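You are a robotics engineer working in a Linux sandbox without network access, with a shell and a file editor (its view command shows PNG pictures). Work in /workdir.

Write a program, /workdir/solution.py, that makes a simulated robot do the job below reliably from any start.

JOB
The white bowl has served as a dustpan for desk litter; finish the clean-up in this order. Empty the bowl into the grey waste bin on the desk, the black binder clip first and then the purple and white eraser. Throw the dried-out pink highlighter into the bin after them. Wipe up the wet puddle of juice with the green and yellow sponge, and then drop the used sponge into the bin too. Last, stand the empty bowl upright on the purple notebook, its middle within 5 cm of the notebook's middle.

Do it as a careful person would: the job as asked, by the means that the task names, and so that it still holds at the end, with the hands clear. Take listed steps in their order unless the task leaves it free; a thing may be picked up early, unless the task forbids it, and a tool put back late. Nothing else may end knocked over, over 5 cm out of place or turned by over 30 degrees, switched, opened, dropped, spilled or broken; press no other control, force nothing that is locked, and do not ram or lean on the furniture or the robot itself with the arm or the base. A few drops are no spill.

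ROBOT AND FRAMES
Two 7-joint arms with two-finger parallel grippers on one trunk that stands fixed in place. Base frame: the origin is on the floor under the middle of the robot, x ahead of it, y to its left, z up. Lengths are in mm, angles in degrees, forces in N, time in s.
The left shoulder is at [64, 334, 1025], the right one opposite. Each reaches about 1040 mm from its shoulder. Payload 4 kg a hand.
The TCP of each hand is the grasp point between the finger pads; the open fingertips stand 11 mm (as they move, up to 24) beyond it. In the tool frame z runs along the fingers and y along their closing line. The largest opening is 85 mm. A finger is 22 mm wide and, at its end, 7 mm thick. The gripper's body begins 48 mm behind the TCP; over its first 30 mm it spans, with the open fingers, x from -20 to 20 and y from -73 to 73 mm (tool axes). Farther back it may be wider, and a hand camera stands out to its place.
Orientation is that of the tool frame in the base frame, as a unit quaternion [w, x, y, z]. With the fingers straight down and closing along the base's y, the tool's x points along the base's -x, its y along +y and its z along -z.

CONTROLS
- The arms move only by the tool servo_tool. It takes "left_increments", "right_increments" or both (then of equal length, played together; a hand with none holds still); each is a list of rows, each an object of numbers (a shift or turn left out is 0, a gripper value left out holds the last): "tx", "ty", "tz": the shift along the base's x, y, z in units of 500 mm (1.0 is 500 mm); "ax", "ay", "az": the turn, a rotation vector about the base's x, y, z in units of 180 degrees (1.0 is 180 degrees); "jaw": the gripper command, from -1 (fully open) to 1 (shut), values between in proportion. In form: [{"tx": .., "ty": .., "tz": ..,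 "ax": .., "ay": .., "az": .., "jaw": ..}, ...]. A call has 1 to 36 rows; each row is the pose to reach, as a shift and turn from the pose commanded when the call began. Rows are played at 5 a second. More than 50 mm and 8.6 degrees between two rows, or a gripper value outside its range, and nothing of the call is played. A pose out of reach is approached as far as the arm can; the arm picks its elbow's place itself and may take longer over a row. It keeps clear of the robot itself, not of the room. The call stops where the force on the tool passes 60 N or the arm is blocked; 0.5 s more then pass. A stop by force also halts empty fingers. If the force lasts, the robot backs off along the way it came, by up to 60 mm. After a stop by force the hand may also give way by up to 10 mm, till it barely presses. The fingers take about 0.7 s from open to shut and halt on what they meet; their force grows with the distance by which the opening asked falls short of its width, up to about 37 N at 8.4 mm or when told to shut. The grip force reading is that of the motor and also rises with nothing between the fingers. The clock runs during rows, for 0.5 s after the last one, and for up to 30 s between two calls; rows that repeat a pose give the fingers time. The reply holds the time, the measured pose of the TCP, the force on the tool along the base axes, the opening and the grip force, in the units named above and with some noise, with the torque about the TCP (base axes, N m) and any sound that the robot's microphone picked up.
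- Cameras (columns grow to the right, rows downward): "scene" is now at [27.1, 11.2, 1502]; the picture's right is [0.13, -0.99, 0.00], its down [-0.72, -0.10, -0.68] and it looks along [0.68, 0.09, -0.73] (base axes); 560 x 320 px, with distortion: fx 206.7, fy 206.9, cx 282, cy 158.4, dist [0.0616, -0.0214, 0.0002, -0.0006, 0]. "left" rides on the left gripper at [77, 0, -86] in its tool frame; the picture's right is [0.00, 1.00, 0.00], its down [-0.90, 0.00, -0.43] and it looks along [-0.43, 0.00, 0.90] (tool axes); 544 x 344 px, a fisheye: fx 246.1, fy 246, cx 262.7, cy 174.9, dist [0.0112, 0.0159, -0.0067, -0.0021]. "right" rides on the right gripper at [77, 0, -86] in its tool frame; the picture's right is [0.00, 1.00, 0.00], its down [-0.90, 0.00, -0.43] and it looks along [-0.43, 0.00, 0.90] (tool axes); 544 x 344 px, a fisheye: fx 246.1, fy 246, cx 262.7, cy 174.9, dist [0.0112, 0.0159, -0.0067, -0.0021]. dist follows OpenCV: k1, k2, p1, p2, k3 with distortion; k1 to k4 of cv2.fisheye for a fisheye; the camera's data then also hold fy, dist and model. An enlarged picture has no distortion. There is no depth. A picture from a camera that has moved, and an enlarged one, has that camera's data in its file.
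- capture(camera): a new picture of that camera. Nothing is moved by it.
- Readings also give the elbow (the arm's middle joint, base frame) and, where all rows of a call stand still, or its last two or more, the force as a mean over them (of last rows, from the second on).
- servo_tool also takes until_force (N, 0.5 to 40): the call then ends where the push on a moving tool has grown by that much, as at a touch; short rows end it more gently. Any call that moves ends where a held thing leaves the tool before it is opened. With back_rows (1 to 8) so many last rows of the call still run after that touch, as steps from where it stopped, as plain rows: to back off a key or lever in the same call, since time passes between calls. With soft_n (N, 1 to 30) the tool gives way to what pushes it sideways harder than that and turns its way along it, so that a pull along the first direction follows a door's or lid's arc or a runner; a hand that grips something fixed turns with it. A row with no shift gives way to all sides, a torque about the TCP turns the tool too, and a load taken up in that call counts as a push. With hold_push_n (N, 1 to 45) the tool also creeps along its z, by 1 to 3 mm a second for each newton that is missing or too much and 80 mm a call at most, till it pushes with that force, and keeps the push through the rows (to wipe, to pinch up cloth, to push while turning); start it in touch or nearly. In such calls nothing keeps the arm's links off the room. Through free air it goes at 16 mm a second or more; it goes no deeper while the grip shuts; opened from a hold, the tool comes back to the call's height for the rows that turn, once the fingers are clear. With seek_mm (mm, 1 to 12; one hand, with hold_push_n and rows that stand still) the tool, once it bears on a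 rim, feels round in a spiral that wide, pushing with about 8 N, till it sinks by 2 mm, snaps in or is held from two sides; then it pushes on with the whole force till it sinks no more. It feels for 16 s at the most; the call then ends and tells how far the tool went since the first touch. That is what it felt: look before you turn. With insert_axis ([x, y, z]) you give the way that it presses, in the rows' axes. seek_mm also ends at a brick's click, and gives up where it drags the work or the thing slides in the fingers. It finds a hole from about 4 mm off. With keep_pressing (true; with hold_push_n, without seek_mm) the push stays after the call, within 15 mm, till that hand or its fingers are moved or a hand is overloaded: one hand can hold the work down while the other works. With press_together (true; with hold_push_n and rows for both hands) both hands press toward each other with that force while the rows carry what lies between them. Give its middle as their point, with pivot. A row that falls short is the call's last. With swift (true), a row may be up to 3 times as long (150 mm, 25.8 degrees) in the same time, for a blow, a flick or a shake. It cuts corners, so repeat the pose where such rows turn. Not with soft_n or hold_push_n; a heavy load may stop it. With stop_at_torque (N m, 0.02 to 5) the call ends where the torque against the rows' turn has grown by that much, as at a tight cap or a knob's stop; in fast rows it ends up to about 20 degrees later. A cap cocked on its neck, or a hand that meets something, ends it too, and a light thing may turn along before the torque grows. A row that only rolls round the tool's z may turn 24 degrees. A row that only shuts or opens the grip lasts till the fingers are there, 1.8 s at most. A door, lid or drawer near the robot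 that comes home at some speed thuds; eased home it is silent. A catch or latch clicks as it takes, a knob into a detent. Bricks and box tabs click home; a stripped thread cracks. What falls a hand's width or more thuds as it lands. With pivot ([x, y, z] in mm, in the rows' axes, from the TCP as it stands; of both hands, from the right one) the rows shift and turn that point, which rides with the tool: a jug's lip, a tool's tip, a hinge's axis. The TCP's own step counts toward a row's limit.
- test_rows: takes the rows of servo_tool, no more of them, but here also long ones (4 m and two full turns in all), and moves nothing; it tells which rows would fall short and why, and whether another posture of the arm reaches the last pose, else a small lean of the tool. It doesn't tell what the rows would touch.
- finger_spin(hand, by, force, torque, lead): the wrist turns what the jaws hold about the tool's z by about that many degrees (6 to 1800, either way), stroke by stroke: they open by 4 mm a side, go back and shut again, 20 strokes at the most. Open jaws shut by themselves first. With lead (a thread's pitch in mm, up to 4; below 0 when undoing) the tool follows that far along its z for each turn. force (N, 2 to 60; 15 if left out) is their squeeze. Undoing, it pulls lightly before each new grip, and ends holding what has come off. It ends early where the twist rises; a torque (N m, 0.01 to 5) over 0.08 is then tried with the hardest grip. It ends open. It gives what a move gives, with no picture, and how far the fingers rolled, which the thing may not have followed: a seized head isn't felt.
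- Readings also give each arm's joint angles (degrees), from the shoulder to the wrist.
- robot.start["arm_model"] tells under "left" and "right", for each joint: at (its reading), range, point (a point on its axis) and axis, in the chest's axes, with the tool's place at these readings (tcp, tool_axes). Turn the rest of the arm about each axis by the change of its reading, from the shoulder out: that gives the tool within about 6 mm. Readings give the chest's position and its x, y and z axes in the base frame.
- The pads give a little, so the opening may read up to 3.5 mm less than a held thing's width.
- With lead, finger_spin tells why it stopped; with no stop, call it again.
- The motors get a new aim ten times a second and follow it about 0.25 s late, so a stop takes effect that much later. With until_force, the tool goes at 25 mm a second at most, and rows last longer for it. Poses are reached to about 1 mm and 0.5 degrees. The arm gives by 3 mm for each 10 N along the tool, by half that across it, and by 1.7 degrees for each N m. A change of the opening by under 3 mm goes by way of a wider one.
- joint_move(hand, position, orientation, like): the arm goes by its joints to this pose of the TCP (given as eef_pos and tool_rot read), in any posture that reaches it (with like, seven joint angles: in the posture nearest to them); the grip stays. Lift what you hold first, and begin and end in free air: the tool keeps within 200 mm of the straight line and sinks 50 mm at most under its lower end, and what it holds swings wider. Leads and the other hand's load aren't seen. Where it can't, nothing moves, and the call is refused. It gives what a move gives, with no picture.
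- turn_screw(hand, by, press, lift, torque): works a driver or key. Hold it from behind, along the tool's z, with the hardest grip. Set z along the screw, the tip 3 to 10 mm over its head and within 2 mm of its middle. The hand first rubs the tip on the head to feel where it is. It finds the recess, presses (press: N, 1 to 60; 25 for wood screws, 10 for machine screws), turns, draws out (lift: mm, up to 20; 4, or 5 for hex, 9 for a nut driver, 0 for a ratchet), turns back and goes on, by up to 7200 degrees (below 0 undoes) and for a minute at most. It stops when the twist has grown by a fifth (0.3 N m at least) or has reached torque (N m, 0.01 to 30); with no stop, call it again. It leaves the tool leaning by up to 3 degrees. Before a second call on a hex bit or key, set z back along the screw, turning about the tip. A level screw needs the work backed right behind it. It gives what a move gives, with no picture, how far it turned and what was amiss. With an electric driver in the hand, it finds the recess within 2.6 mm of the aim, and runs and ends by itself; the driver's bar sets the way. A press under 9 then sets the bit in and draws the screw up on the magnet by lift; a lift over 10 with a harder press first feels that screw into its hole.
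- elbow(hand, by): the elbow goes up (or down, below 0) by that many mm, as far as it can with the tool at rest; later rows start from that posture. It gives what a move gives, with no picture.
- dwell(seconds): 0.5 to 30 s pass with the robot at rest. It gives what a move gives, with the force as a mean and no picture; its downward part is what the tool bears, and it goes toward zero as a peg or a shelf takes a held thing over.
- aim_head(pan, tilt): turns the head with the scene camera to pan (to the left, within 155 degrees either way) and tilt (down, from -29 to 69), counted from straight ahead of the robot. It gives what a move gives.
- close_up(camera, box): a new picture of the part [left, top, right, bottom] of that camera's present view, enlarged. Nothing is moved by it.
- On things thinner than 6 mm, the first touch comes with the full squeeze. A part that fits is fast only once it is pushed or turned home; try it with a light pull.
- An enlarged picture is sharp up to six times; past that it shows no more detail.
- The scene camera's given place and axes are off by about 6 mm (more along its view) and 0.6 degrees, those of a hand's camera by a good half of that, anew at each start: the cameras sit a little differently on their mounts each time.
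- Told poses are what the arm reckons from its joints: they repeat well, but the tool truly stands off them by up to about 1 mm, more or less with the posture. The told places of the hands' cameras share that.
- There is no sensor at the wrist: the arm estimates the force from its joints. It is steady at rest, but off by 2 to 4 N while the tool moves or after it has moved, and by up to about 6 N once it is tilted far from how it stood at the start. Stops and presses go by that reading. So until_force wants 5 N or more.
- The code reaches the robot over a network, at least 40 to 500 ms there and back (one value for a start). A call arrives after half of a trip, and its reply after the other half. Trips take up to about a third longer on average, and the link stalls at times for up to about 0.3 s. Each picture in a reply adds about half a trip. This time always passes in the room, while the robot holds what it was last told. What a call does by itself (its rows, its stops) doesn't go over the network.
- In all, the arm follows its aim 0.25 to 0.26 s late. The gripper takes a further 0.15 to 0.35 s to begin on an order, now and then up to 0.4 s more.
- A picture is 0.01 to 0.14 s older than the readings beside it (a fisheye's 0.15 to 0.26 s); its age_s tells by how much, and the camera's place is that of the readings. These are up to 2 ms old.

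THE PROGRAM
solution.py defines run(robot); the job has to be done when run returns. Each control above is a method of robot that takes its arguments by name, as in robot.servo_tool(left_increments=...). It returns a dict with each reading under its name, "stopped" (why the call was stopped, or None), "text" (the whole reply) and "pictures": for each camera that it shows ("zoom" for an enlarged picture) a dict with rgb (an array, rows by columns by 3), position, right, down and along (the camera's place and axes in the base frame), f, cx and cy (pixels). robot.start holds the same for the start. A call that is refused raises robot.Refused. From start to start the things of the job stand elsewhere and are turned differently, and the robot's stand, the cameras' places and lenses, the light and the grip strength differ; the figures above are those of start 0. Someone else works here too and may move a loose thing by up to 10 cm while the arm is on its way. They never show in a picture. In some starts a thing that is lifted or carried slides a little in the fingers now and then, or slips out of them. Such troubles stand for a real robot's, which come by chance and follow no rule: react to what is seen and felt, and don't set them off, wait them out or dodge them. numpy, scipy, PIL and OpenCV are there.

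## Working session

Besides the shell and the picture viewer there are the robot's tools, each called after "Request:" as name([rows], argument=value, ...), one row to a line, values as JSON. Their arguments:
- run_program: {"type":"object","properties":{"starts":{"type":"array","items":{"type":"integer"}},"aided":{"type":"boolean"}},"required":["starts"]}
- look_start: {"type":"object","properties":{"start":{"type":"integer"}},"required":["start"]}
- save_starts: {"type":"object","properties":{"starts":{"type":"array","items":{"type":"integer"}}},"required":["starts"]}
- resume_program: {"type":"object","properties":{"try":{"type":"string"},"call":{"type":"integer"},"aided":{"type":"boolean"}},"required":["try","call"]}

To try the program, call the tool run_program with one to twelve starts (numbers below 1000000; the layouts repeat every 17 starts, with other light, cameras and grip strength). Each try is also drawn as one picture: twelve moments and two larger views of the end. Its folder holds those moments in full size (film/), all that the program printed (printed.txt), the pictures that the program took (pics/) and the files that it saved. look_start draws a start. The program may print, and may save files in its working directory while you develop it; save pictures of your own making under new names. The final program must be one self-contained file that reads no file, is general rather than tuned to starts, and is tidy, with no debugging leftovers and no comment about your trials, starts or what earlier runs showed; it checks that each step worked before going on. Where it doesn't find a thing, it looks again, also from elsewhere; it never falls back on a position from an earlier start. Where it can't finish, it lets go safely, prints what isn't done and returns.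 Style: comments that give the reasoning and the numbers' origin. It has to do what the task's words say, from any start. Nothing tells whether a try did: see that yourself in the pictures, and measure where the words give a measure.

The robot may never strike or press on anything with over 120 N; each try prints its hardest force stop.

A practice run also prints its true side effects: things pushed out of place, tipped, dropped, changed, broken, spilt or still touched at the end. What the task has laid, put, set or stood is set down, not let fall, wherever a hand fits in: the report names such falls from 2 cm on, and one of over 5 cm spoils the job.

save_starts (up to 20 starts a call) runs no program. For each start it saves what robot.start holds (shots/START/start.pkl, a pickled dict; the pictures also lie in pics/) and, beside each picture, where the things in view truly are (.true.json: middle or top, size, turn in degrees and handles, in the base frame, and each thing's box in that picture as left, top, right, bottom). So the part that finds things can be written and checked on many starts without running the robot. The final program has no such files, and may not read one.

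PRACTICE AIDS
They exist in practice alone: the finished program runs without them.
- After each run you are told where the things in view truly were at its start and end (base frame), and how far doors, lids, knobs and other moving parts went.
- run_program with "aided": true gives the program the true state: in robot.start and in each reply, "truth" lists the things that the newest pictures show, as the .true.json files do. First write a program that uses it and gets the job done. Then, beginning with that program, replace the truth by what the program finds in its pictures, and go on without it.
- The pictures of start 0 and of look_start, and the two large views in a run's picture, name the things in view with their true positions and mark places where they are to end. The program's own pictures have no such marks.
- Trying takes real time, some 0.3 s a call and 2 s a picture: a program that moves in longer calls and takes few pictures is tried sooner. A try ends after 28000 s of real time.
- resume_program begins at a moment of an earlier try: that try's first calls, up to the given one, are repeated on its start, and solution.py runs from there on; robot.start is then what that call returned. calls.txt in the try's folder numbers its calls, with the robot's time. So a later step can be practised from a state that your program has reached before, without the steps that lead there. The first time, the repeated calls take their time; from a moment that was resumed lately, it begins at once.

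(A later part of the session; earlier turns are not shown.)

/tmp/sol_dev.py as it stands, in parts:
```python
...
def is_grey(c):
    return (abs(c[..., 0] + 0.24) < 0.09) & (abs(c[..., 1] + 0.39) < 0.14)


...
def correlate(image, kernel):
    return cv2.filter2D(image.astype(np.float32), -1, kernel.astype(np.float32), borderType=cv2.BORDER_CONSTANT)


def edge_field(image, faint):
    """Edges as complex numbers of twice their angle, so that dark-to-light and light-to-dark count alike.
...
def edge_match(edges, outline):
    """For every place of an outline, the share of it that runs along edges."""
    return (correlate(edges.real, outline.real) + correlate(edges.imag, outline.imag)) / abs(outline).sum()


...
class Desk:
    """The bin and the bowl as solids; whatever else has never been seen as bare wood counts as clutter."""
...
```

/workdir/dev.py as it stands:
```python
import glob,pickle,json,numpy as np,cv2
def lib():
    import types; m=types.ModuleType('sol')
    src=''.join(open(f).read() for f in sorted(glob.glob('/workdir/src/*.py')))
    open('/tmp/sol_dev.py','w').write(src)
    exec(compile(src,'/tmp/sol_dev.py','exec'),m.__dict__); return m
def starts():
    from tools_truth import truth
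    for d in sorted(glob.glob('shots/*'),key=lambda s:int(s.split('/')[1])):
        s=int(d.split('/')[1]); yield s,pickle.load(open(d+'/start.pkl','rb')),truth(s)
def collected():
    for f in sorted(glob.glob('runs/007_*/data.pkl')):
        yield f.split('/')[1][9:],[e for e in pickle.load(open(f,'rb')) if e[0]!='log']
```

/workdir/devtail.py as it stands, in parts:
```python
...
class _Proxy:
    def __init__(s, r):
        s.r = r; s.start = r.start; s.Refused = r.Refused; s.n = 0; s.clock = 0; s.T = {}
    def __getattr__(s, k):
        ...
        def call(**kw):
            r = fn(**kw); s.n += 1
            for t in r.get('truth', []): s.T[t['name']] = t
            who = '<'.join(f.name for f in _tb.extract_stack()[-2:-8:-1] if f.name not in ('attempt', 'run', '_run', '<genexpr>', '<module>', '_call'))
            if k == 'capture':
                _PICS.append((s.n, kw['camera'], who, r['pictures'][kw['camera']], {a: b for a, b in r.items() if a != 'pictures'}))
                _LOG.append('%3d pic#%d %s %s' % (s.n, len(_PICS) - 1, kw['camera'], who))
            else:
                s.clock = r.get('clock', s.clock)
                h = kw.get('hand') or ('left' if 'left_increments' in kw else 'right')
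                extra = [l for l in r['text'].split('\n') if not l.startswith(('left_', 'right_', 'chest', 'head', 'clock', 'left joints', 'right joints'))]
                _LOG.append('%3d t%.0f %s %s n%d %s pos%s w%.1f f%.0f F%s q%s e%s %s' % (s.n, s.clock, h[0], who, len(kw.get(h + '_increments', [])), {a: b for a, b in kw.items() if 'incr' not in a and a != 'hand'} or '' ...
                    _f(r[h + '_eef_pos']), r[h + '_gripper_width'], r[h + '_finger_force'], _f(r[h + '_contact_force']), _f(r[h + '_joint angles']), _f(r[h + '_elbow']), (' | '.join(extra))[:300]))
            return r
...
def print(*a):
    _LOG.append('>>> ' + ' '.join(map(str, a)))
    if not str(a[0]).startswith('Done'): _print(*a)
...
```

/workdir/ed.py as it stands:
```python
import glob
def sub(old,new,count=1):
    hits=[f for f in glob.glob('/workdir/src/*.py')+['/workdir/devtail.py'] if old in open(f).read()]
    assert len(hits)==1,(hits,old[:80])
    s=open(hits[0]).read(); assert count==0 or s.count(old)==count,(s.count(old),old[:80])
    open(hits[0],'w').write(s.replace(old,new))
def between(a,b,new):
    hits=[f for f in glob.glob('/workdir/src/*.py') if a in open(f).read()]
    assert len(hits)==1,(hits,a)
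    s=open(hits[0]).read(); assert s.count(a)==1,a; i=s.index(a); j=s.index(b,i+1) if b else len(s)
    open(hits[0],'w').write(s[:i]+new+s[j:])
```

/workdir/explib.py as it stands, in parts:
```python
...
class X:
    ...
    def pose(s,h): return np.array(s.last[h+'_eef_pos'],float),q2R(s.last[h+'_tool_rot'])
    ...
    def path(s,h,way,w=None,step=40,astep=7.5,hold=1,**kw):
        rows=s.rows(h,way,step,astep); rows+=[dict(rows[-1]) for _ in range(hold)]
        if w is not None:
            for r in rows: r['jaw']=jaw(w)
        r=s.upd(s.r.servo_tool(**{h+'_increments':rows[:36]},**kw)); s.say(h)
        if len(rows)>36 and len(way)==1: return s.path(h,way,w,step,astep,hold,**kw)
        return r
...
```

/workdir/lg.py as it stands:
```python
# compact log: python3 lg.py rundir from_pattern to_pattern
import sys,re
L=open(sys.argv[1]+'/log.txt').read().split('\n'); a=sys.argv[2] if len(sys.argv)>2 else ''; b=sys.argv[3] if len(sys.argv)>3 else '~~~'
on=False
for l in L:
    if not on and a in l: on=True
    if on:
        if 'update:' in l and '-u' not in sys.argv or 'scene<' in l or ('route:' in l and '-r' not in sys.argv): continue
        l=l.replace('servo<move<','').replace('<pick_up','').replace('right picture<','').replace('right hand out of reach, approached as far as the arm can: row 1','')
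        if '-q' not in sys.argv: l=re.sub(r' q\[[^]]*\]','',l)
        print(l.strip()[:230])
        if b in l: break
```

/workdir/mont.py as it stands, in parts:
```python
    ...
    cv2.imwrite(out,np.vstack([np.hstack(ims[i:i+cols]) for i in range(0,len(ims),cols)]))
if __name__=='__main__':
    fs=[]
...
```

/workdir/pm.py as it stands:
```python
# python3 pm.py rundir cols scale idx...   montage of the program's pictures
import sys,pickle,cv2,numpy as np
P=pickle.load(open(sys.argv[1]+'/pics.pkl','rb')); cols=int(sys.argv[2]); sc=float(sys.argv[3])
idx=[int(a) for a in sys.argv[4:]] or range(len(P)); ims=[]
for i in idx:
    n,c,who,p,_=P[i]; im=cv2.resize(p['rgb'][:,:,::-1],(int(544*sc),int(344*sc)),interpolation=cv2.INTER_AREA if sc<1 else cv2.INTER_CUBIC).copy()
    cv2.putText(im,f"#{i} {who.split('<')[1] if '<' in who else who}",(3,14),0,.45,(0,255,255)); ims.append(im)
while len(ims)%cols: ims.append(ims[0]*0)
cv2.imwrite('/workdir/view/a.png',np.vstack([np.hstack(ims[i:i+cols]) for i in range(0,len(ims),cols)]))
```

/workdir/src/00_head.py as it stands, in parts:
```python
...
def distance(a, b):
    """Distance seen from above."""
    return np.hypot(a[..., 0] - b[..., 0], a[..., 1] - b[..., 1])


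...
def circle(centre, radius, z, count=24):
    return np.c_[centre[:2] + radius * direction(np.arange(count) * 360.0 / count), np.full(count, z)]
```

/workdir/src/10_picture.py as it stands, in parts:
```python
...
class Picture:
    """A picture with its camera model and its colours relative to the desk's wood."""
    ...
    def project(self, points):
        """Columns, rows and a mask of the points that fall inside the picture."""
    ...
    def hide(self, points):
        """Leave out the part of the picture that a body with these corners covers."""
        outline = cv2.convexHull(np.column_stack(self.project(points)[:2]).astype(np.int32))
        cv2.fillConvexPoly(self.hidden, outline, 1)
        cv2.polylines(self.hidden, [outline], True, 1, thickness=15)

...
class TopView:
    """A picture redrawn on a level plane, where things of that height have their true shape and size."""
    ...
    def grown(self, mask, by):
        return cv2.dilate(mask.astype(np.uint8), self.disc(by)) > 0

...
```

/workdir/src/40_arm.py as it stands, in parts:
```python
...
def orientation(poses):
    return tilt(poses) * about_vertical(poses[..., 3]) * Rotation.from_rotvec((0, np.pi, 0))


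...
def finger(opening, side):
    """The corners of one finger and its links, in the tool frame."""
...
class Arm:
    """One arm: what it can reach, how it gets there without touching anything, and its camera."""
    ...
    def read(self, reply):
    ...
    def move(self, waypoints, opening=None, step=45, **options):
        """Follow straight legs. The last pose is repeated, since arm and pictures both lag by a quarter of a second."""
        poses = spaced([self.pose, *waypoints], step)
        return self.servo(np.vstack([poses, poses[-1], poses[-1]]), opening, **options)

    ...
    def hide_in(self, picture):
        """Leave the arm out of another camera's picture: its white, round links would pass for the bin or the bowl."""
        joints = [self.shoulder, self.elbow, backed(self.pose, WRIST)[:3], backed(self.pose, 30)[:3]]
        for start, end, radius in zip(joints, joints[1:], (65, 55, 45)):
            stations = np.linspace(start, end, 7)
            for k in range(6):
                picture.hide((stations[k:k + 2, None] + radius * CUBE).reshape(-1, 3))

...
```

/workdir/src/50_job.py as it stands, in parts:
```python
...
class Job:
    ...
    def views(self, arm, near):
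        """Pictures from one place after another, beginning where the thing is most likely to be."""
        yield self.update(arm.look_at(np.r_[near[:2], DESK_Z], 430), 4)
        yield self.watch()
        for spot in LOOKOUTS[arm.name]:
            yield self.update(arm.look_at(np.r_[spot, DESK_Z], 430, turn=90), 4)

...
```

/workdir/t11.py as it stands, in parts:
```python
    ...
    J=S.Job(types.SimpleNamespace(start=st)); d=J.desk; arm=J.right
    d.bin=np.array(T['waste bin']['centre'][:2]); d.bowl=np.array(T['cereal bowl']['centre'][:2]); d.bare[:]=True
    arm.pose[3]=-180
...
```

```bash
cd /workdir && python3 lg.py runs/014_start228 '' 'Done: put the binder' -u | cut -c1-170 | head -50; grep "scene" runs/014_start228/log.txt | head -5;  python3 pm.py runs/014_start228 3 0.8 0 1 2 3 4 5 6 7 8
```

```text
1 t1 r heads<first<survey n0 {'pan': 0, 'tilt': 50} pos[331 -179 1211] w85.3 f0 F[0.5 -0.1 -0.1] e[66 -333 1446]
3 t4 l go<survey n10  pos[380 400 1170] w85.3 f0 F[0.1 0.9 -0.3] e[75 336 1445]
4 pic#1 survey
5 t6 r go<survey n8  pos[509 -141 1076] w85.3 f0 F[2.1 -0.7 0.5] e[219 -262 1408]
6 pic#2 survey
update: bin [608 -700] bowl [509 -141]
7 t10 r go<survey n14  pos[509 -141 1076] w85.3 f0 F[1.8 -0.2 -0.4] e[208 -225 1405]
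8 pic#3 survey
update: bin [608 -700] bowl [502 -139]
9 t13 r go<survey n14  pos[502 -138 1077] w85.3 f0 F[1.5 1.7 0.5] e[191 -189 1399]
10 pic#4 survey
update: bin [608 -700] bowl [503 -132]
11 t17 r go<survey n14  pos[503 -132 1076] w85.3 f0 F[3.1 0.5 -0.5] e[188 -135 1375]
12 t20 r go<survey n0 {'by': 200} pos[503 -133 1076] w85.3 f0 F[3.2 -0.1 0.5] e[213 -253 1409]
13 pic#5 survey
update: bin [608 -700] bowl [511 -133]
update: bin [608 -700] bowl [506 -136]
locate: binder clip [517 -148] a146
locate: highlighter [636 -135] a90 114x21
locate: sponge None
locate: sponge [583 -489] a84 103x52
15 t24 r go<look_at<look_into_bin<survey n14  pos[583 -658 1158] w85.3 f0 F[2.7 0.5 -1.2] e[290 -441 1359]
16 pic#7 look_at<look_into_bin<survey
update: bin [608 -700] bowl [506 -136]
survey: err [2.2 -2.2 -3.4 0.2 0.1 0.0] scene [-0.7 2.1 -0.1 -0.3 -0.1 0.1] book [567 369] a94 214x150 wet 6012
>>> Done: find the bin and the bowl
best_grasp: [517 -146 789 -214 0.0 7.0] gaps [2.8 inf 375 60]
17 t29 r go<approach n16  pos[517 -133 889] w41.2 f0 F[2.8 0.8 1.5] e[289 -234 1364]
update: bin [608 -700] bowl [506 -136]
19 pic#9 approach
update: bin [608 -700] bowl [506 -136]
locate: binder clip [517 -148] a148
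best_grasp: [517 -145 788 -212 0.0 7.0] gaps [1.9 inf 375 59]
20 t35 r pick_up n14 {'until_force': 8.0} pos[518 -145 788] w41.2 f0 F[2.1 0.1 0.4] e[333 -218 1325]
21 t36 r grip n3  pos[518 -145 788] w32.8 f33 F[2.4 0.2 0.7] e[333 -218 1325]
locate: eraser [490 -139] a57 39x29
shed (-40, 0, 0) 0.6
22 t41 r shed n20  pos[512 -154 843] w32.8 f33 F[1.2 -0.7 -0.7] e[255 -37 1256] the right wrist leant on something, up to 11 N
23 t43 r shed n8  pos[514 -132 887] w32.8 f33 F[2.7 0.5 1.5] e[289 -204 1355]
24 pic#10 shed
update: bin [608 -700] bowl [506 -136]
locate: eraser [493 -130] a15 40x15
update: bin [608 -700] bowl [506 -136]
26 t47 r go<look_at<look_into_bin<throw_away n15  pos[569 -618 1158] w32.8 f33 F[1.7 -0.3 0.0] e[266 -401 1385]
27 pic#12 look_at<look_into_bin<throw_away
update: bin [608 -700] bowl [506 -136]
28 t49 r go<throw_away n5  pos[606 -696 1080] w32.8 f33 F[1.6 1.0 -1.4] e[313 -452 1338]
29 t51 r grip<throw_away n3  pos[606 -695 1080] w85.3 f0 F[1.4 1.6 -0.9] e[313 -452 1338] heard: thud
30 t52 r go<look_at<look_into_bin<landed_in_bin n4  pos[584 -657 1159] w85.3 f0 F[2.2 0.6 0.4] e[295 -436 1357]
31 pic#13 look_at<look_into_bin<landed_in_bin<throw_away
  2 pic#0 scene scene<heads<first<survey
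 14 pic#6 scene scene<survey
      survey: err [2.2 -2.2 -3.4 0.2 0.1 0.0] scene [-0.7 2.1 -0.1 -0.3 -0.1 0.1] book [567 369] a94 214x150 wet 6012
 18 pic#8 scene scene<watch<approach<pick_up
 25 pic#11 scene scene<watch<throw_away
```

View /workdir/view/a.png

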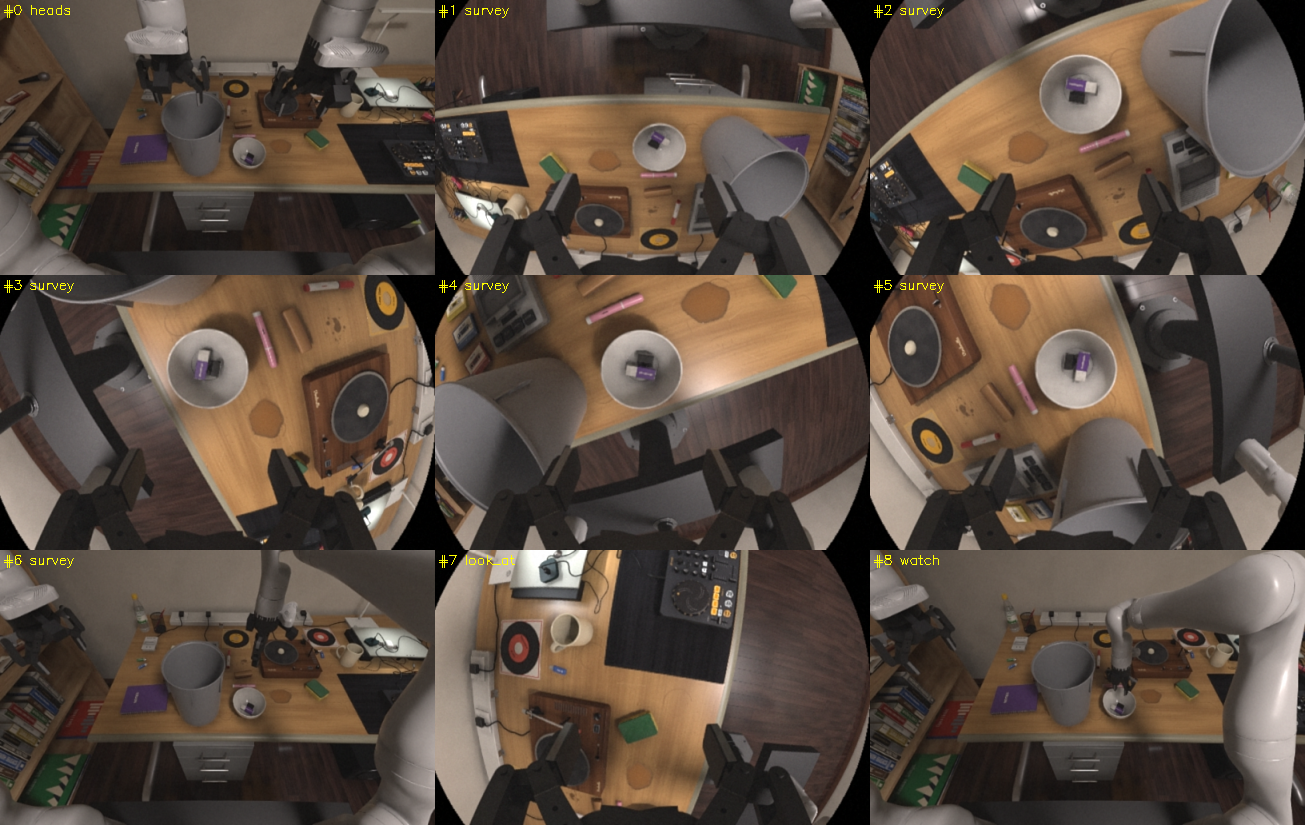

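```bash
cd /workdir && cat > t12.py <<'EOF'
from dev import *
import types,re,sys
S=lib()
def scores(picture, box, z, radius, least_light):
    step = radius / 50
    view = S.TopView(picture, (box[0] - radius, box[1] + radius, box[2] - radius, box[3] + radius), z, step)
    blue = view.light - view.red / 3 - 2 * view.yellow / 3
    ok=~view.grown(~view.seen, 3 * step)
    edges = S.edge_field(blue, 0.15) * ok
    i, j = np.mgrid[-54:55, -54:55]
    ring=np.exp(-(np.hypot(i, j) - 49.5)**2 / 2 + 2j * np.arctan2(j, i))
    votes = S.edge_match(edges, ring)
    vis=S.correlate(ok,abs(ring)/abs(ring).sum())
    inner = (np.hypot(i, j) < 46) & (np.hypot(i, j) > 28)
    grey = S.correlate(S.is_grey(view.colour) & view.seen & (view.light > least_light), inner/inner.sum())
    seen=S.correlate(view.seen, inner/inner.sum())
    return view,votes,vis,grey,seen
def arms(reply):
    r=types.SimpleNamespace(start=reply); d=S.Desk()
    return {n:S.Arm(r,n,d) for n in('left','right')}
def pic(data,cam,reply):
    p=S.Picture(data); A=arms(reply)
    if cam=='scene':
        for a in A.values(): a.hide_in(p)
    else:
        a=A[cam]
        for side in(-1,1): p.hide(a.pose[:3] + S.orientation(a.pose).apply(S.finger(a.opening, side)))
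    return p
def items():
    for s,st,T in starts():
        for c in('scene','left','right'): yield f'{s} {c} start',pic(st['pictures'][c],c,st),np.array(T['waste bin']['centre'][:2])
    B={221:(525,100),223:(525,50),226:(520,89),227:(537,136),228:(525,100),229:(480,91),231:(525,126),233:(487,81)}
    for s,b in B.items():
        P=pickle.load(open(f'runs/014_start{s}/pics.pkl','rb'))
        for k,(n,c,who,p,r) in enumerate(P):
            if s==228 and k>30: break
            yield f'{s}#{k} {c} '+('bin' if 'look_into_bin' in who else 'heads' if 'heads' in who else 'other'),pic(p,c,r),np.array(b)
if __name__=='__main__':
    R=[]
    for name,p,b in items():
        view,votes,vis,grey,seen=scores(p,S.WORK_AREA,S.BIN_TOP-2,119,-2)
        d=S.distance(view.points,b); out=[]
        for m in(d<15,(d>35)&(grey>0.6*seen+0.001)):
            k=np.unravel_index(np.where(m,votes,-1).argmax(),votes.shape); out+=[votes[k],vis[k],grey[k],seen[k],d[k]]
        R.append((name,out))
    pickle.dump(R,open('/tmp/r12.pkl','wb'))
    for g in('scene start','left start','right start','scene heads','scene other','right bin','right other','left other'):
        A=np.array([o for n,o in R if n.endswith(g)]); N=[n for n,o in R if n.endswith(g)]
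        print(g,len(A),'true votes',np.percentile(A[:,0],[0,10,50,100]).round(2),'vis',np.percentile(A[:,1],[0,10,50]).round(2),'grey/seen',np.percentile(A[:,2]/(A[:,3]+1e-3),[0,10,50]).round(2))
        for k in np.argsort(-A[:,5])[:3]: print('     false',N[k],A[k].round(2))
EOF
python3 t12.py
```

```text
Traceback (most recent call last):
  File "/workdir/t12.py", line 40, in <module>
    for name,p,b in items():
                    ~~~~~^^
  File "/workdir/t12.py", line 37, in items
    yield f'{s}#{k} {c} '+('bin' if 'look_into_bin' in who else 'heads' if 'heads' in who else 'other'),pic(p,c,r),np.array(b)
                                                                                                        ~~~^^^^^^^
  File "/workdir/t12.py", line 22, in pic
    p=S.Picture(data); A=arms(reply)
                         ~~~~^^^^^^^
  File "/workdir/t12.py", line 20, in arms
    return {n:S.Arm(r,n,d) for n in('left','right')}
              ~~~~~^^^^^^^
  File "/tmp/sol_dev.py", line 584, in __init__
    self.read(robot.start)
    ~~~~~~~~~^^^^^^^^^^^^^
  File "/tmp/sol_dev.py", line 587, in read
    position, (w, x, y, z) = np.array(reply[self.name + '_eef_pos'], float), reply[self.name + '_tool_rot']
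                                      ~~~~~^^^^^^^^^^^^^^^^^^^^^^^^
KeyError: 'left_eef_pos'
```

```bash
cd /workdir && python3 - <<'EOF'
from ed import *
sub("{a: b for a, b in r.items() if a != 'pictures'}))", "{a: b for a, b in s.last.items() if a not in ('pictures', 'arm_model')}))")
sub("s.n = 0; s.clock = 0; s.T = {}", "s.n = 0; s.clock = 0; s.T = {}; s.last = r.start")
sub("s.clock = r.get('clock', s.clock)", "s.clock = r.get('clock', s.clock); s.last = r")
s=open('t12.py').read()
s=s.replace("""            if s==228 and k>30: break
""","""            if s==228 and k>30: break
            if 'left_eef_pos' not in r:
                if c=='scene': continue
                q=S.Picture(p); ax=q.axes@np.array([[0,1,0],[-.9,0,-.43],[-.43,0,.9]]); ax/=np.linalg.norm(ax,axis=0); tcp=q.position-ax@S.CAMERA
                w=float(re.findall(r' w([0-9.]+) f',open(f'runs/014_start{s}/log.txt').read().split(f'pic#{k} ')[0])[-1])
                for side in(-1,1): q.hide(tcp+S.finger(w,side)@ax.T)
                yield f'{s}#{k} {c} '+('bin' if 'look_into_bin' in who and s!=228 else 'other'),q,np.array(b); continue
""").replace("        A=np.array([o for n,o in R if n.endswith(g)]);","        if not any(n.endswith(g) for n,o in R): continue\n        A=np.array([o for n,o in R if n.endswith(g)]);")
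open('t12.py','w').write(s)
EOF
python3 t12.py
```

```text
scene start 37 true votes [0.16 0.27 0.43 0.65] vis [0.27 0.46 0.58] grey/seen [0.99 1.   1.  ]
     false 113 scene start [4.0000e-01 5.8000e-01 4.2000e-01 4.2000e-01 1.4150e+01 4.6000e-01
 9.7000e-01 6.0000e-01 1.0000e+00 7.8991e+02]
     false 115 scene start [3.1000e-01 5.2000e-01 4.7000e-01 4.7000e-01 4.8200e+00 4.5000e-01
 9.2000e-01 6.1000e-01 1.0000e+00 8.6224e+02]
     false 112 scene start [4.6000e-01 5.7000e-01 4.2000e-01 4.2000e-01 1.0550e+01 3.6000e-01
 9.9000e-01 9.2000e-01 1.0000e+00 6.7228e+02]
left start 37 true votes [0.47 0.51 0.6  0.77] vis [0.73 0.75 0.8 ] grey/seen [0.99 1.   1.  ]
     false 118 left start [ 0.62  0.77  0.72  0.72  0.85  0.37  0.72  0.56  0.61 40.64]
     false 106 left start [ 0.63  0.74  0.85  0.85  2.53  0.34  0.64  0.62  0.69 40.36]
     false 101 left start [ 0.62  0.77  0.72  0.72  1.85  0.34  0.72  0.53  0.61 37.14]
right start 37 true votes [0.21 0.29 0.35 0.58] vis [0.29 0.38 0.5 ] grey/seen [0.99 1.   1.  ]
     false 12 right start [4.3000e-01 5.1000e-01 5.4000e-01 5.4000e-01 4.8400e+00 3.5000e-01
 1.0000e+00 6.4000e-01 1.0000e+00 7.4448e+02]
     false 117 right start [4.6000e-01 5.6000e-01 6.2000e-01 6.2000e-01 1.3900e+00 3.2000e-01
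 1.0000e+00 6.5000e-01 1.0000e+00 7.4509e+02]
     false 118 right start [3.1000e-01 5.0000e-01 5.3000e-01 5.3000e-01 5.3800e+00 3.1000e-01
 9.9000e-01 7.3000e-01 1.0000e+00 8.2013e+02]
right bin 59 true votes [0.28 0.42 0.56 0.75] vis [0.64 0.64 0.89] grey/seen [0.65 0.84 1.  ]
     false 227#16 right bin [ 0.56  0.9   1.    1.    0.66  0.5   0.76  0.76  0.89 66.43]
     false 221#48 right bin [ 0.67  0.96  1.    1.    8.37  0.49  0.77  0.73  0.92 63.46]
     false 227#41 right bin [ 0.54  0.91  1.    1.    0.66  0.49  0.76  0.68  0.9  66.43]
right other 148 true votes [0.   0.   0.   0.59] vis [-0.  0.  0.] grey/seen [-0.  0.  0.]
     false 221#47 right other [ 0.36  0.71  0.63  0.73  6.38  0.49  0.68  0.49  0.65 42.99]
     false 226#34 right other [ 0.47  0.67  0.61  0.73  2.36  0.41  0.67  0.54  0.65 42.99]
     false 223#37 right other [ 0.36  0.63  0.6   0.73  5.36  0.38  0.68  0.48  0.67 36.55]
left other 35 true votes [0.   0.   0.   0.53] vis [0. 0. 0.] grey/seen [-0.  0.  0.]
     false 227#3 left other [ 0.53  0.77  0.72  0.73  0.66  0.29  0.72  0.49  0.61 40.14]
     false 227#42 left other [0.0000e+00 9.0000e-02 9.0000e-02 9.0000e-02 9.5800e+00 2.2000e-01
 7.8000e-01 3.8000e-01 6.3000e-01 3.0869e+02]
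     false 227#49 left other [1.8000e-01 2.2000e-01 2.0000e-01 2.0000e-01 1.3620e+01 2.1000e-01
 5.6000e-01 4.3000e-01 5.6000e-01 4.2089e+02]
```

```bash
cd /workdir && cat > t13.py <<'EOF'
from t12 import *
np.set_printoptions(suppress=True,precision=2,linewidth=200)
R=pickle.load(open('/tmp/r12.pkl','rb'))
B=sorted([(o[0]-o[5],n) for n,o in R if n.endswith('right bin')])[:5]+sorted([(o[2]/o[3],n) for n,o in R if n.endswith('right bin')])[:1]
D=dict(R)
want=[n for _,n in B]+['113 scene start','115 scene start']
ims=[]
for name,p,b in items():
    if name in want:
        print(name,np.array(D[name]))
        im=p.data['rgb'][:,:,::-1].copy(); im=cv2.convertScaleAbs(im,alpha=1.3); im[p.hidden>0,2]=150
        u,v,ok=p.project(S.circle(b,120,1018,24))
        for x,y in zip(u,v): cv2.circle(im,(int(x),int(y)),1,(0,255,0),-1)
        cv2.putText(im,name,(3,14),0,.5,(0,255,255)); ims.append(cv2.resize(im,(435,275)))
while len(ims)%3: ims.append(ims[0]*0)
cv2.imwrite('view/a.png',np.vstack([np.hstack(ims[i:i+3]) for i in range(0,len(ims),3)]))
EOF
python3 t13.py
```

```text
113 scene start [  0.4    0.58   0.42   0.42  14.15   0.46   0.97   0.6    1.   789.91]
115 scene start [  0.31   0.52   0.47   0.47   4.82   0.45   0.92   0.61   1.   862.24]
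223#36 right bin [ 0.34  0.68  0.64  0.97 12.26  0.3   0.74  0.49  0.79 69.15]
226#22 right bin [ 0.38  0.64  0.89  0.94  5.29  0.36  0.69  0.68  0.73 69.73]
227#15 right bin [ 0.36  0.66  0.91  0.91 10.03  0.33  0.72  0.66  0.81 89.45]
227#39 right bin [  0.28   0.69   0.64   0.98   2.43   0.25   0.9    0.76   1.   344.86]
227#41 right bin [ 0.54  0.91  1.    1.    0.66  0.49  0.76  0.68  0.9  66.43]
```

View /workdir/view/a.png

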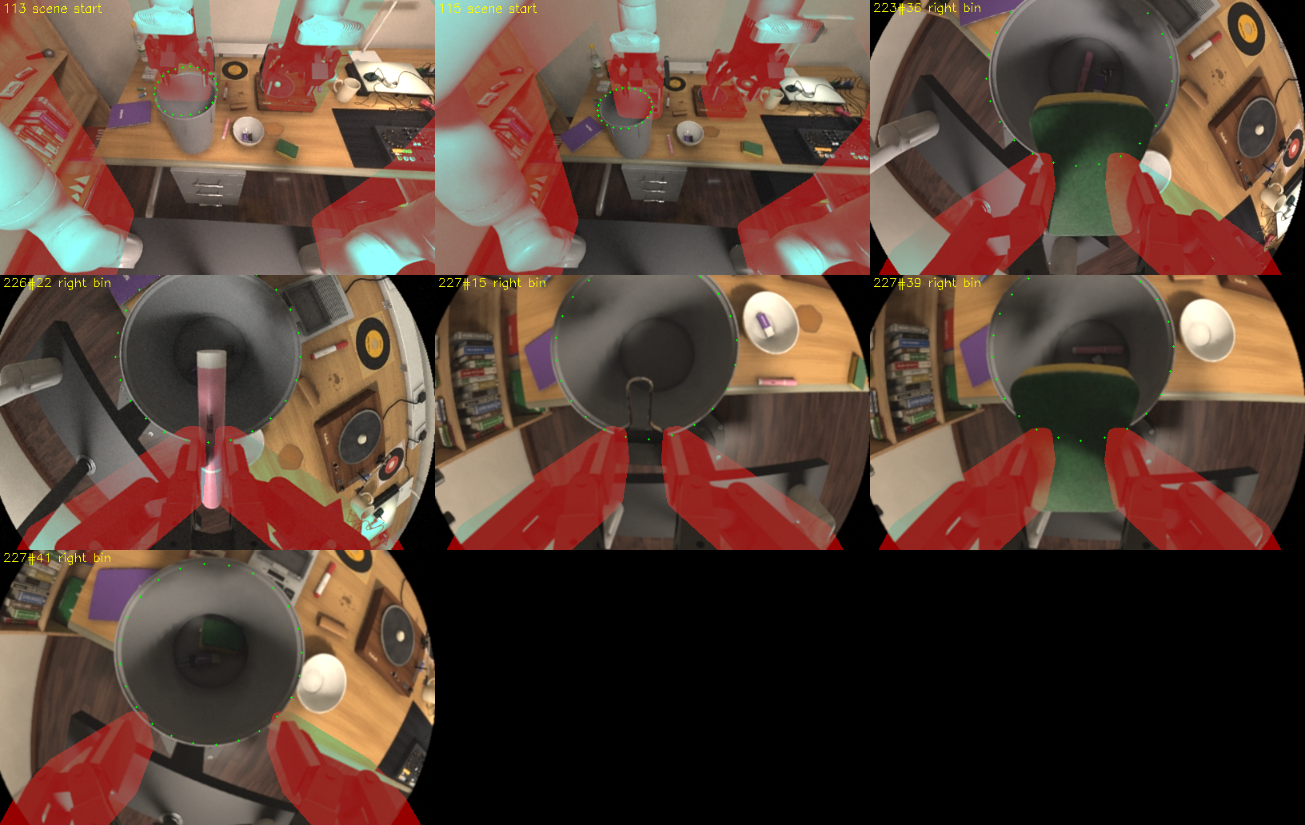

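```bash
cd /workdir && cat > t14.py <<'EOF'
from t12 import *
import os
from scipy import ndimage
np.set_printoptions(suppress=True,precision=2,linewidth=200)
if not os.path.exists('/tmp/views.pkl'):
    V=[]
    for name,p,b in items():
        if 'other' in name and hash(name)%3: continue
        radius=119;step=radius/50;box=S.WORK_AREA
        view = S.TopView(p, (box[0] - radius, box[1] + radius, box[2] - radius, box[3] + radius), 1018, step)
        V.append((name,view.colour.astype(np.float16),view.seen,b))
    pickle.dump((V,view.points),open('/tmp/views.pkl','wb'))
V,pts=pickle.load(open('/tmp/views.pkl','rb'))
i, j = np.mgrid[-62:63, -62:63]; r=np.hypot(i,j); ang=np.exp(2j*np.arctan2(j,i))
def run(faint,side,bp,greymin):
    R=[]
    core=np.exp(-(r-49.5)**2/2); prof=core-side*0.5*(np.exp(-(r-49.5-6)**2/2)+np.exp(-(r-49.5+6)**2/2))
    inner=((r<46)&(r>28)); inner=inner/inner.sum()
    for name,col,seen,b in V:
        col=col.astype(np.float32); blue=col[...,2]-col[...,0]/3-2*col[...,1]/3
        if bp: blue=blue-cv2.GaussianBlur(blue,(0,0),bp)
        ok=~(cv2.dilate((~seen).astype(np.uint8),np.ones((7,7),np.uint8))>0)
        e=S.edge_field(blue,faint)*ok; k=prof*ang
        votes=(S.correlate(e.real,k.real)+S.correlate(e.imag,k.imag))/core.sum()
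        vis=S.correlate(ok,core/core.sum())
        g=S.correlate(S.is_grey(col)&seen,inner)/(S.correlate(seen,inner)+1e-2)
        sc=np.where(g>greymin,votes,0); d=S.distance(pts,b)
        t=np.unravel_index(np.where(d<18,sc,-1).argmax(),sc.shape)
        R.append((name,sc[t],vis[t],sc[d>35].max()))
    o=f'faint {faint} side {side} bp {bp} grey {greymin}: '
    for grp in('scene start','left start','right start','right bin','other'):
        A=np.array([x[1:] for x in R if x[0].endswith(grp)])
        o+=f'| {grp} T {np.percentile(A[:,0],[0,10,50])} F {A[:,2].max():.2f} '
    print(o,flush=True)
if __name__=='__main__':
  for a in((.15,0,0,.6),(.15,1,0,.6),(.15,0,3,.6),(.15,1,0,.8),(.08,1,0,.6),(.08,0,3,.6),(.3,0,0,.6)): run(*a)
EOF
python3 t14.py
```

```text
faint 0.15 side 0 bp 0 grey 0.6: | scene start T [0.15 0.27 0.43] F 0.44 | left start T [0.46 0.51 0.6 ] F 0.37 | right start T [0.2  0.28 0.35] F 0.34 | right bin T [0.28 0.41 0.55] F 0.49 | other T [0. 0. 0.] F 0.49 
faint 0.15 side 1 bp 0 grey 0.6: | scene start T [0.09 0.21 0.3 ] F 0.31 | left start T [0.29 0.35 0.43] F 0.27 | right start T [0.15 0.18 0.27] F 0.28 | right bin T [0.23 0.35 0.44] F 0.32 | other T [0. 0. 0.] F 0.30 
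faint 0.15 side 0 bp 3 grey 0.6: | scene start T [0.14 0.23 0.36] F 0.31 | left start T [0.42 0.45 0.5 ] F 0.33 | right start T [0.19 0.23 0.28] F 0.28 | right bin T [0.28 0.35 0.48] F 0.33 | other T [0. 0. 0.] F 0.28 
faint 0.15 side 1 bp 0 grey 0.8: | scene start T [0.09 0.21 0.3 ] F 0.29 | left start T [0.29 0.35 0.43] F 0.26 | right start T [0.15 0.18 0.27] F 0.26 | right bin T [0.   0.24 0.44] F 0.32 | other T [0. 0. 0.] F 0.23 
faint 0.08 side 1 bp 0 grey 0.6: | scene start T [0.11 0.23 0.32] F 0.31 | left start T [0.29 0.35 0.43] F 0.28 | right start T [0.15 0.18 0.27] F 0.29 | right bin T [0.24 0.36 0.46] F 0.33 | other T [0. 0. 0.] F 0.30 
faint 0.08 side 0 bp 3 grey 0.6: | scene start T [0.16 0.3  0.43] F 0.35 | left start T [0.47 0.52 0.56] F 0.39 | right start T [0.22 0.28 0.33] F 0.30 | right bin T [0.33 0.38 0.54] F 0.39 | other T [0. 0. 0.] F 0.34 
faint 0.3 side 0 bp 0 grey 0.6: | scene start T [0.13 0.22 0.37] F 0.36 | left start T [0.41 0.45 0.53] F 0.29 | right start T [0.17 0.24 0.3 ] F 0.29 | right bin T [0.25 0.34 0.48] F 0.43 | other T [0. 0. 0.] F 0.43 
```

```bash
cd /workdir && cat > t15.py <<'EOF'
from t12 import *
ims=[]
for name,p,b in items():
    if name in('227#41 right bin','227#39 right bin','113 scene start'):
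        view,votes,vis,grey,seen=scores(p,S.WORK_AREA,1018,119,-2)
        blue = view.light - view.red / 3 - 2 * view.yellow / 3
        e=S.edge_field(blue,.15)*~view.grown(~view.seen,7)
        d=S.distance(view.points,b); k=np.unravel_index(np.where((d>35)&(grey>0.6*seen+0.001),votes,-1).argmax(),votes.shape)
        A=np.clip(128+80*blue,0,255).astype(np.uint8)*view.seen; A=cv2.cvtColor(A,cv2.COLOR_GRAY2BGR)
        H=cv2.cvtColor(np.dstack([(np.angle(e)%(2*np.pi))*90/np.pi,np.full(e.shape,255),abs(e)*255]).astype(np.uint8),cv2.COLOR_HSV2BGR)
        for im in(A,H): cv2.circle(im,(int(k[1]),int(k[0])),50,(255,255,255),1)
        c=int(np.clip(k[1],160,A.shape[1]-160)); ims.append(np.vstack([A[:300,c-160:c+160],H[:300,c-160:c+160]]))
cv2.imwrite('view/a.png',cv2.resize(np.hstack(ims),None,fx=1.3,fy=1.3))
EOF
python3 t15.py
```

```text
(no output)
```

View /workdir/view/a.png

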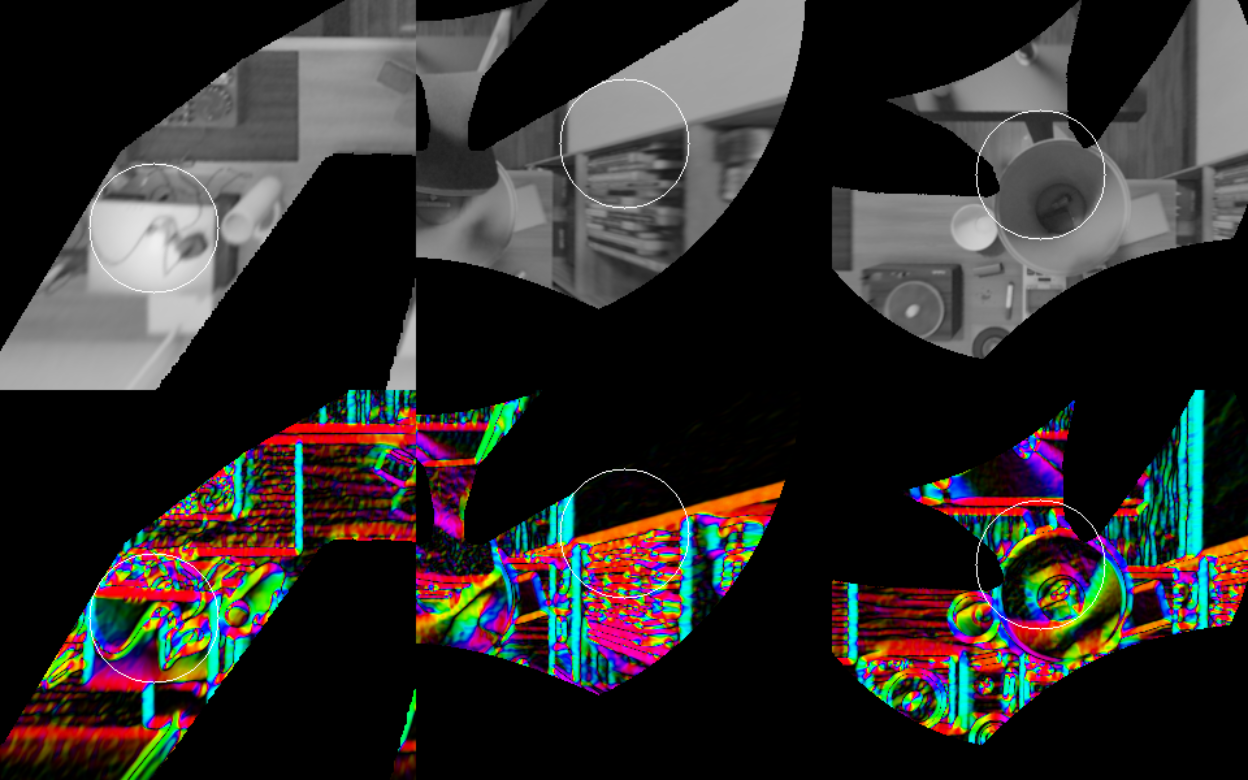

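```bash
cd /workdir && cat > t16.py <<'EOF'
from t14 import *
def run(faint,M,bp,greymin,sig=1.,R0=49.5):
    R=[]
    core=np.exp(-(r-R0)**2/2/sig**2)
    inner=((r<46)&(r>28)); inner=inner/inner.sum()
    for name,col,seen,b in V:
        col=col.astype(np.float32); blue=col[...,2]-col[...,0]/3-2*col[...,1]/3
        if bp: blue=blue-cv2.GaussianBlur(blue,(0,0),bp)
        ok=~(cv2.dilate((~seen).astype(np.uint8),np.ones((7,7),np.uint8))>0)
        e=S.edge_field(blue,faint)*ok; u=e/(abs(e)+1e-9)
        votes=np.mean([S.edge_match(e*u**(m-1),core*ang**m) for m in M],axis=0)
        vis=S.correlate(ok,core/core.sum())
        g=S.correlate(S.is_grey(col)&seen,inner)/(S.correlate(seen,inner)+1e-2)
        sc=np.where(g>greymin,votes,0); d=S.distance(pts,b)
        t=np.unravel_index(np.where(d<18,sc,-1).argmax(),sc.shape)
        R.append((name,sc[t],vis[t],sc[d>35].max()))
    o=f'faint {faint} M {M} bp {bp} R {R0}: '
    for grp in('scene start','left start','right start','right bin','other'):
        A=np.array([x[1:] for x in R if x[0].endswith(grp)])
        o+=f'| {grp} T {np.percentile(A[:,0],[0,10,50])} F {A[:,2].max():.2f} '
    print(o,flush=True)
for a in((.15,(1,2,3),0,.6),(.15,(2,3,4),0,.6),(.15,(2,3,4),3,.6),(.08,(2,3,4),3,.6),(.08,(3,4,5,6),3,.6),(.08,(2,3,4),3,.6,1.5,50.3)): run(*a)
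EOF
time python3 t16.py
```

```text
faint 0.15 M (1, 2, 3) bp 0 R 49.5: | scene start T [0.12 0.22 0.34] F 0.34 | left start T [0.39 0.42 0.51] F 0.23 | right start T [0.16 0.23 0.3 ] F 0.18 | right bin T [0.22 0.32 0.44] F 0.33 | other T [0. 0. 0.] F 0.33 
faint 0.15 M (2, 3, 4) bp 0 R 49.5: | scene start T [0.09 0.18 0.27] F 0.28 | left start T [0.3  0.35 0.43] F 0.17 | right start T [0.13 0.19 0.26] F 0.13 | right bin T [0.16 0.24 0.36] F 0.24 | other T [0. 0. 0.] F 0.20 
faint 0.15 M (2, 3, 4) bp 3 R 49.5: | scene start T [0.12 0.16 0.25] F 0.12 | left start T [0.26 0.28 0.33] F 0.12 | right start T [0.13 0.17 0.21] F 0.12 | right bin T [0.14 0.22 0.31] F 0.12 | other T [0. 0. 0.] F 0.10 
faint 0.08 M (2, 3, 4) bp 3 R 49.5: | scene start T [0.12 0.19 0.28] F 0.15 | left start T [0.27 0.29 0.36] F 0.13 | right start T [0.15 0.19 0.23] F 0.14 | right bin T [0.15 0.24 0.34] F 0.15 | other T [0. 0. 0.] F 0.12 
faint 0.08 M (3, 4, 5, 6) bp 3 R 49.5: | scene start T [0.1  0.14 0.22] F 0.10 | left start T [0.19 0.22 0.27] F 0.09 | right start T [0.11 0.14 0.17] F 0.10 | right bin T [0.09 0.17 0.25] F 0.13 | other T [0. 0. 0.] F 0.09 
faint 0.08 M (2, 3, 4) bp 3 R 50.3: | scene start T [0.11 0.17 0.25] F 0.14 | left start T [0.22 0.23 0.31] F 0.12 | right start T [0.13 0.16 0.2 ] F 0.12 | right bin T [0.15 0.18 0.28] F 0.12 | other T [0. 0. 0.] F 0.12 
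real	2m24.822s
user	2m22.523s
sys	0m2.401s
```

```bash
cd /workdir && cat > t17.py <<'EOF'
from t12 import *
np.set_printoptions(suppress=True,precision=2,linewidth=200)
i, j = np.mgrid[-54:55, -54:55]; r=np.hypot(i,j); ang=np.exp(2j*np.arctan2(j,i))
W={221:(494,-128),223:(462,-239),226:(464,-143),227:(600,-146),228:(508,-136),229:(459,-175),231:(544,-160),233:(518,-193)}
T={s:np.array(t['cereal bowl']['centre'][:2]) for s,_,t in starts()}
core=np.exp(-(r-49.5)**2/2); inner=((r<46)&(r>28)); inner=inner/inner.sum()
cfg=[(.15,(1,),0),(.15,(2,3,4),3),(.15,(2,3,4),5),(.15,(2,3,4),0)]
R=[]
for name,p,_ in items():
    if '#' in name:
        s,k=map(int,name.split()[0].split('#'))
        if k>22 or k%2 or 'bin' in name: continue
        b=np.array(W[s])
    else: b=T[int(name.split()[0])]
    box=S.WORK_AREA; view=S.TopView(p,(box[0]-75,box[1]+75,box[2]-75,box[3]+75),816,1.5)
    blue=view.light-view.red/3-2*view.yellow/3; ok=~view.grown(~view.seen,4.5)
    g=S.correlate(S.is_grey(view.colour)&view.seen&(view.light>-.25),inner)/(S.correlate(view.seen,inner)+1e-2); d=S.distance(view.points,b); o=[]
    for faint,M,bp in cfg:
        e=S.edge_field(blue-cv2.GaussianBlur(blue,(0,0),bp) if bp else blue,faint)*ok; u=e/(abs(e)+1e-9)
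        sc=np.mean([S.edge_match(e*u**(m-1),core*ang**m) for m in M],axis=0)*(g>.6)
        o+=[sc[d<22].max(),sc[d>30].max()]
    R.append((name,o))
for k,c in enumerate(cfg):
    o=str(c)
    for grp in('scene start','left start','right start','right other'):
        A=np.array([x[1][2*k:2*k+2] for x in R if x[0].endswith(grp)])
        o+=f'| {grp} T {np.percentile(A[:,0],[0,10,50])} F {A[:,1].max():.2f} '
    print(o)
EOF
time python3 t17.py; python3 lg.py runs/014_start233 'Done: put the eraser' 'Giving' | cut -c1-200 | head -48
```

```text
(0.15, (1,), 0)| scene start T [0.74 0.79 0.85] F 0.75 | left start T [0.69 0.71 0.82] F 0.56 | right start T [0.75 0.85 0.9 ] F 0.38 | right other T [0.   0.47 0.82] F 0.47 
(0.15, (2, 3, 4), 3)| scene start T [0.24 0.33 0.41] F 0.36 | left start T [0.33 0.44 0.53] F 0.14 | right start T [0.43 0.47 0.58] F 0.09 | right other T [0.   0.39 0.57] F 0.14 
(0.15, (2, 3, 4), 5)| scene start T [0.38 0.44 0.55] F 0.47 | left start T [0.42 0.51 0.59] F 0.19 | right start T [0.5  0.55 0.66] F 0.16 | right other T [0.   0.39 0.6 ] F 0.20 
(0.15, (2, 3, 4), 0)| scene start T [0.5  0.58 0.69] F 0.58 | left start T [0.46 0.58 0.68] F 0.26 | right start T [0.61 0.67 0.78] F 0.29 | right other T [0.   0.34 0.66] F 0.28 
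>>> Done: put the eraser into the bin
best_grasp: [640 -162 779 -89 7.0 0.0] gaps [2.7 8.3 98 46]
45 t87 r go<approach n15  pos[653 -162 878] w32.0 f0 F[1.2 0.6 1.4] e[408 -281 1257]
47 pic#20 approach
locate: highlighter [639 -188] a90 118x20
best_grasp: [642 -188 779 -90 7.0 0.0] gaps [2.7 8.3 120 59]
48 t90 r go<approach n3  pos[654 -188 879] w32.0 f0 F[0.8 0.6 1.0] e[406 -294 1262]
49 t95 r pick_up n13 {'until_force': 8.0} pos[642 -188 779] w32.0 f0 F[0.2 0.3 1.6] e[424 -297 1232]
50 t96 r grip n3  pos[642 -188 779] w0.0 f33 F[0.9 0.5 0.7] e[424 -297 1233]
>>> Trying again: the highlighter is not in the hand
51 t99 r recover n8  pos[654 -189 878] w32.0 f0 F[0.8 0.1 0.7] e[407 -296 1260]
52 t101 r go<look_at<views n7  pos[654 -235 1078] w85.3 f0 F[-0.2 0.0 0.0] e[349 -364 1329]
53 pic#21 look_at<views<first<search
locate: highlighter [657 -92] a91 116x20
best_grasp: [657 -92 778 -89 0.0 0.0] gaps [4.0 33 38 25]
54 t104 r go<approach n8  pos[657 -92 877] w32.0 f0 F[0.7 -0.3 0.0] e[392 -241 1268]
56 pic#23 approach
locate: highlighter [658 -96] a91 118x19
best_grasp: [658 -96 778 -89 0.0 0.0] gaps [4.0 31 41 25]
57 t111 r pick_up n13 {'until_force': 8.0} pos[658 -96 779] w32.0 f0 F[0.1 0.9 1.9] e[415 -238 1231]
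58 t112 r grip n3  pos[658 -96 779] w16.7 f42 F[0.3 0.5 0.8] e[417 -238 1228]
59 t115 r pick_up n6  pos[657 -96 878] w0.0 f32 F[0.2 -0.6 1.1] e[392 -244 1269] stopped in row 6 (right hand): the held thing left the tool; the commanded pose is now the measured one
>>> Trying again: the highlighter is not in the hand
60 t117 r go<look_at<views n7  pos[656 -142 1078] w85.3 f0 F[-0.8 -0.8 1.1] e[363 -314 1316]
61 pic#24 look_at<views<first<search
locate: highlighter [662 -146] a100 117x20
best_grasp: [662 -146 778 -80 0.0 0.0] gaps [4.0 20 80 42]
62 t120 r go<approach n7  pos[662 -147 878] w32.0 f0 F[-0.4 -1.6 0.8] e[392 -277 1278]
64 pic#26 approach
locate: highlighter [662 -147] a101 118x18
best_grasp: [662 -147 778 -79 0.0 0.0] gaps [4.0 20 81 42]
65 t126 r pick_up n13 {'until_force': 8.0} pos[662 -147 794] w31.6 f0 F[-0.3 -0.7 1.4] e[414 -277 1247] stopped in row 10 (right hand): the force on the tool changed by as much as was asked; the comma
>>> Trying again: the fingers met something above the highlighter
66 t128 r recover n7  pos[662 -147 894] w32.0 f0 F[-0.3 -0.5 0.2] e[387 -280 1284]
67 t130 r go<look_at<views n7  pos[656 -194 1079] w84.7 f0 F[-0.1 0.5 1.6] e[357 -344 1323]
68 pic#27 look_at<views<first<search
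locate: highlighter [661 -146] a101 116x20
best_grasp: [661 -146 778 -79 0.0 0.0] gaps [4.0 19.5 79 41]
69 t133 r go<approach n7  pos[661 -146 878] w32.3 f0 F[0.7 0.3 -1.0] e[391 -278 1279]
71 pic#29 approach
locate: highlighter [662 -147] a101 118x18
best_grasp: [662 -147 778 -79 0.0 0.0] gaps [4.0 19.9 81 42]
72 t139 r pick_up n13 {'until_force': 8.0} pos[662 -147 794] w32.3 f0 F[-1.1 -0.9 1.2] e[413 -275 1247] stopped in row 11 (right hand): the force on the tool changed by as much as was asked; the comma
>>> Trying again: the fingers met something above the highlighter
73 t141 r recover n7  pos[662 -147 894] w32.3 f0 F[1.1 0.4 -0.3] e[388 -279 1283]
74 t143 r go<look_at<views n7  pos[655 -194 1078] w85.3 f0 F[-0.6 0.3 0.8] e[354 -348 1326]
75 pic#30 look_at<views<first<search
locate: highlighter [661 -145] a101 117x21
real	1m50.606s
user	1m46.923s
sys	0m1.833s
```

```bash
cd /workdir && python3 pm.py runs/014_start233 2 1.2 20 23 24 26; grep -h "stopped" runs/014_start233/log.txt | cut -c1-420 | head -3; cat runs/014_start233/printed.txt | head -3
```

```text
 59 t115 r servo<move<pick_up n6  pos[657 -96 878] w0.0 f32 F[0.2 -0.6 1.1] q[15.4 55 -15.7 52 13.2 75 63] e[392 -244 1269] stopped in row 6 (right hand): the held thing left the tool; the commanded pose is now the measured one
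 65 t126 r servo<move<pick_up n13 {'until_force': 8.0} pos[662 -147 794] w31.6 f0 F[-0.3 -0.7 1.4] q[9.5 58 -16.7 61 15.7 63 75] e[414 -277 1247] stopped in row 10 (right hand): the force on the tool changed by as much as was asked; the commanded pose now lies on the row's line, as far along as the tool got
 72 t139 r servo<move<pick_up n13 {'until_force': 8.0} pos[662 -147 794] w32.3 f0 F[-1.1 -0.9 1.2] q[9.8 58 -16.4 61 15.9 62 75] e[413 -275 1247] stopped in row 11 (right hand): the force on the tool changed by as much as was asked; the commanded pose now lies on the row's line, as far along as the tool got
Trying again: the highlighter is not in the hand
Trying again: the highlighter is not in the hand
Trying again: the fingers met something above the highlighter
```

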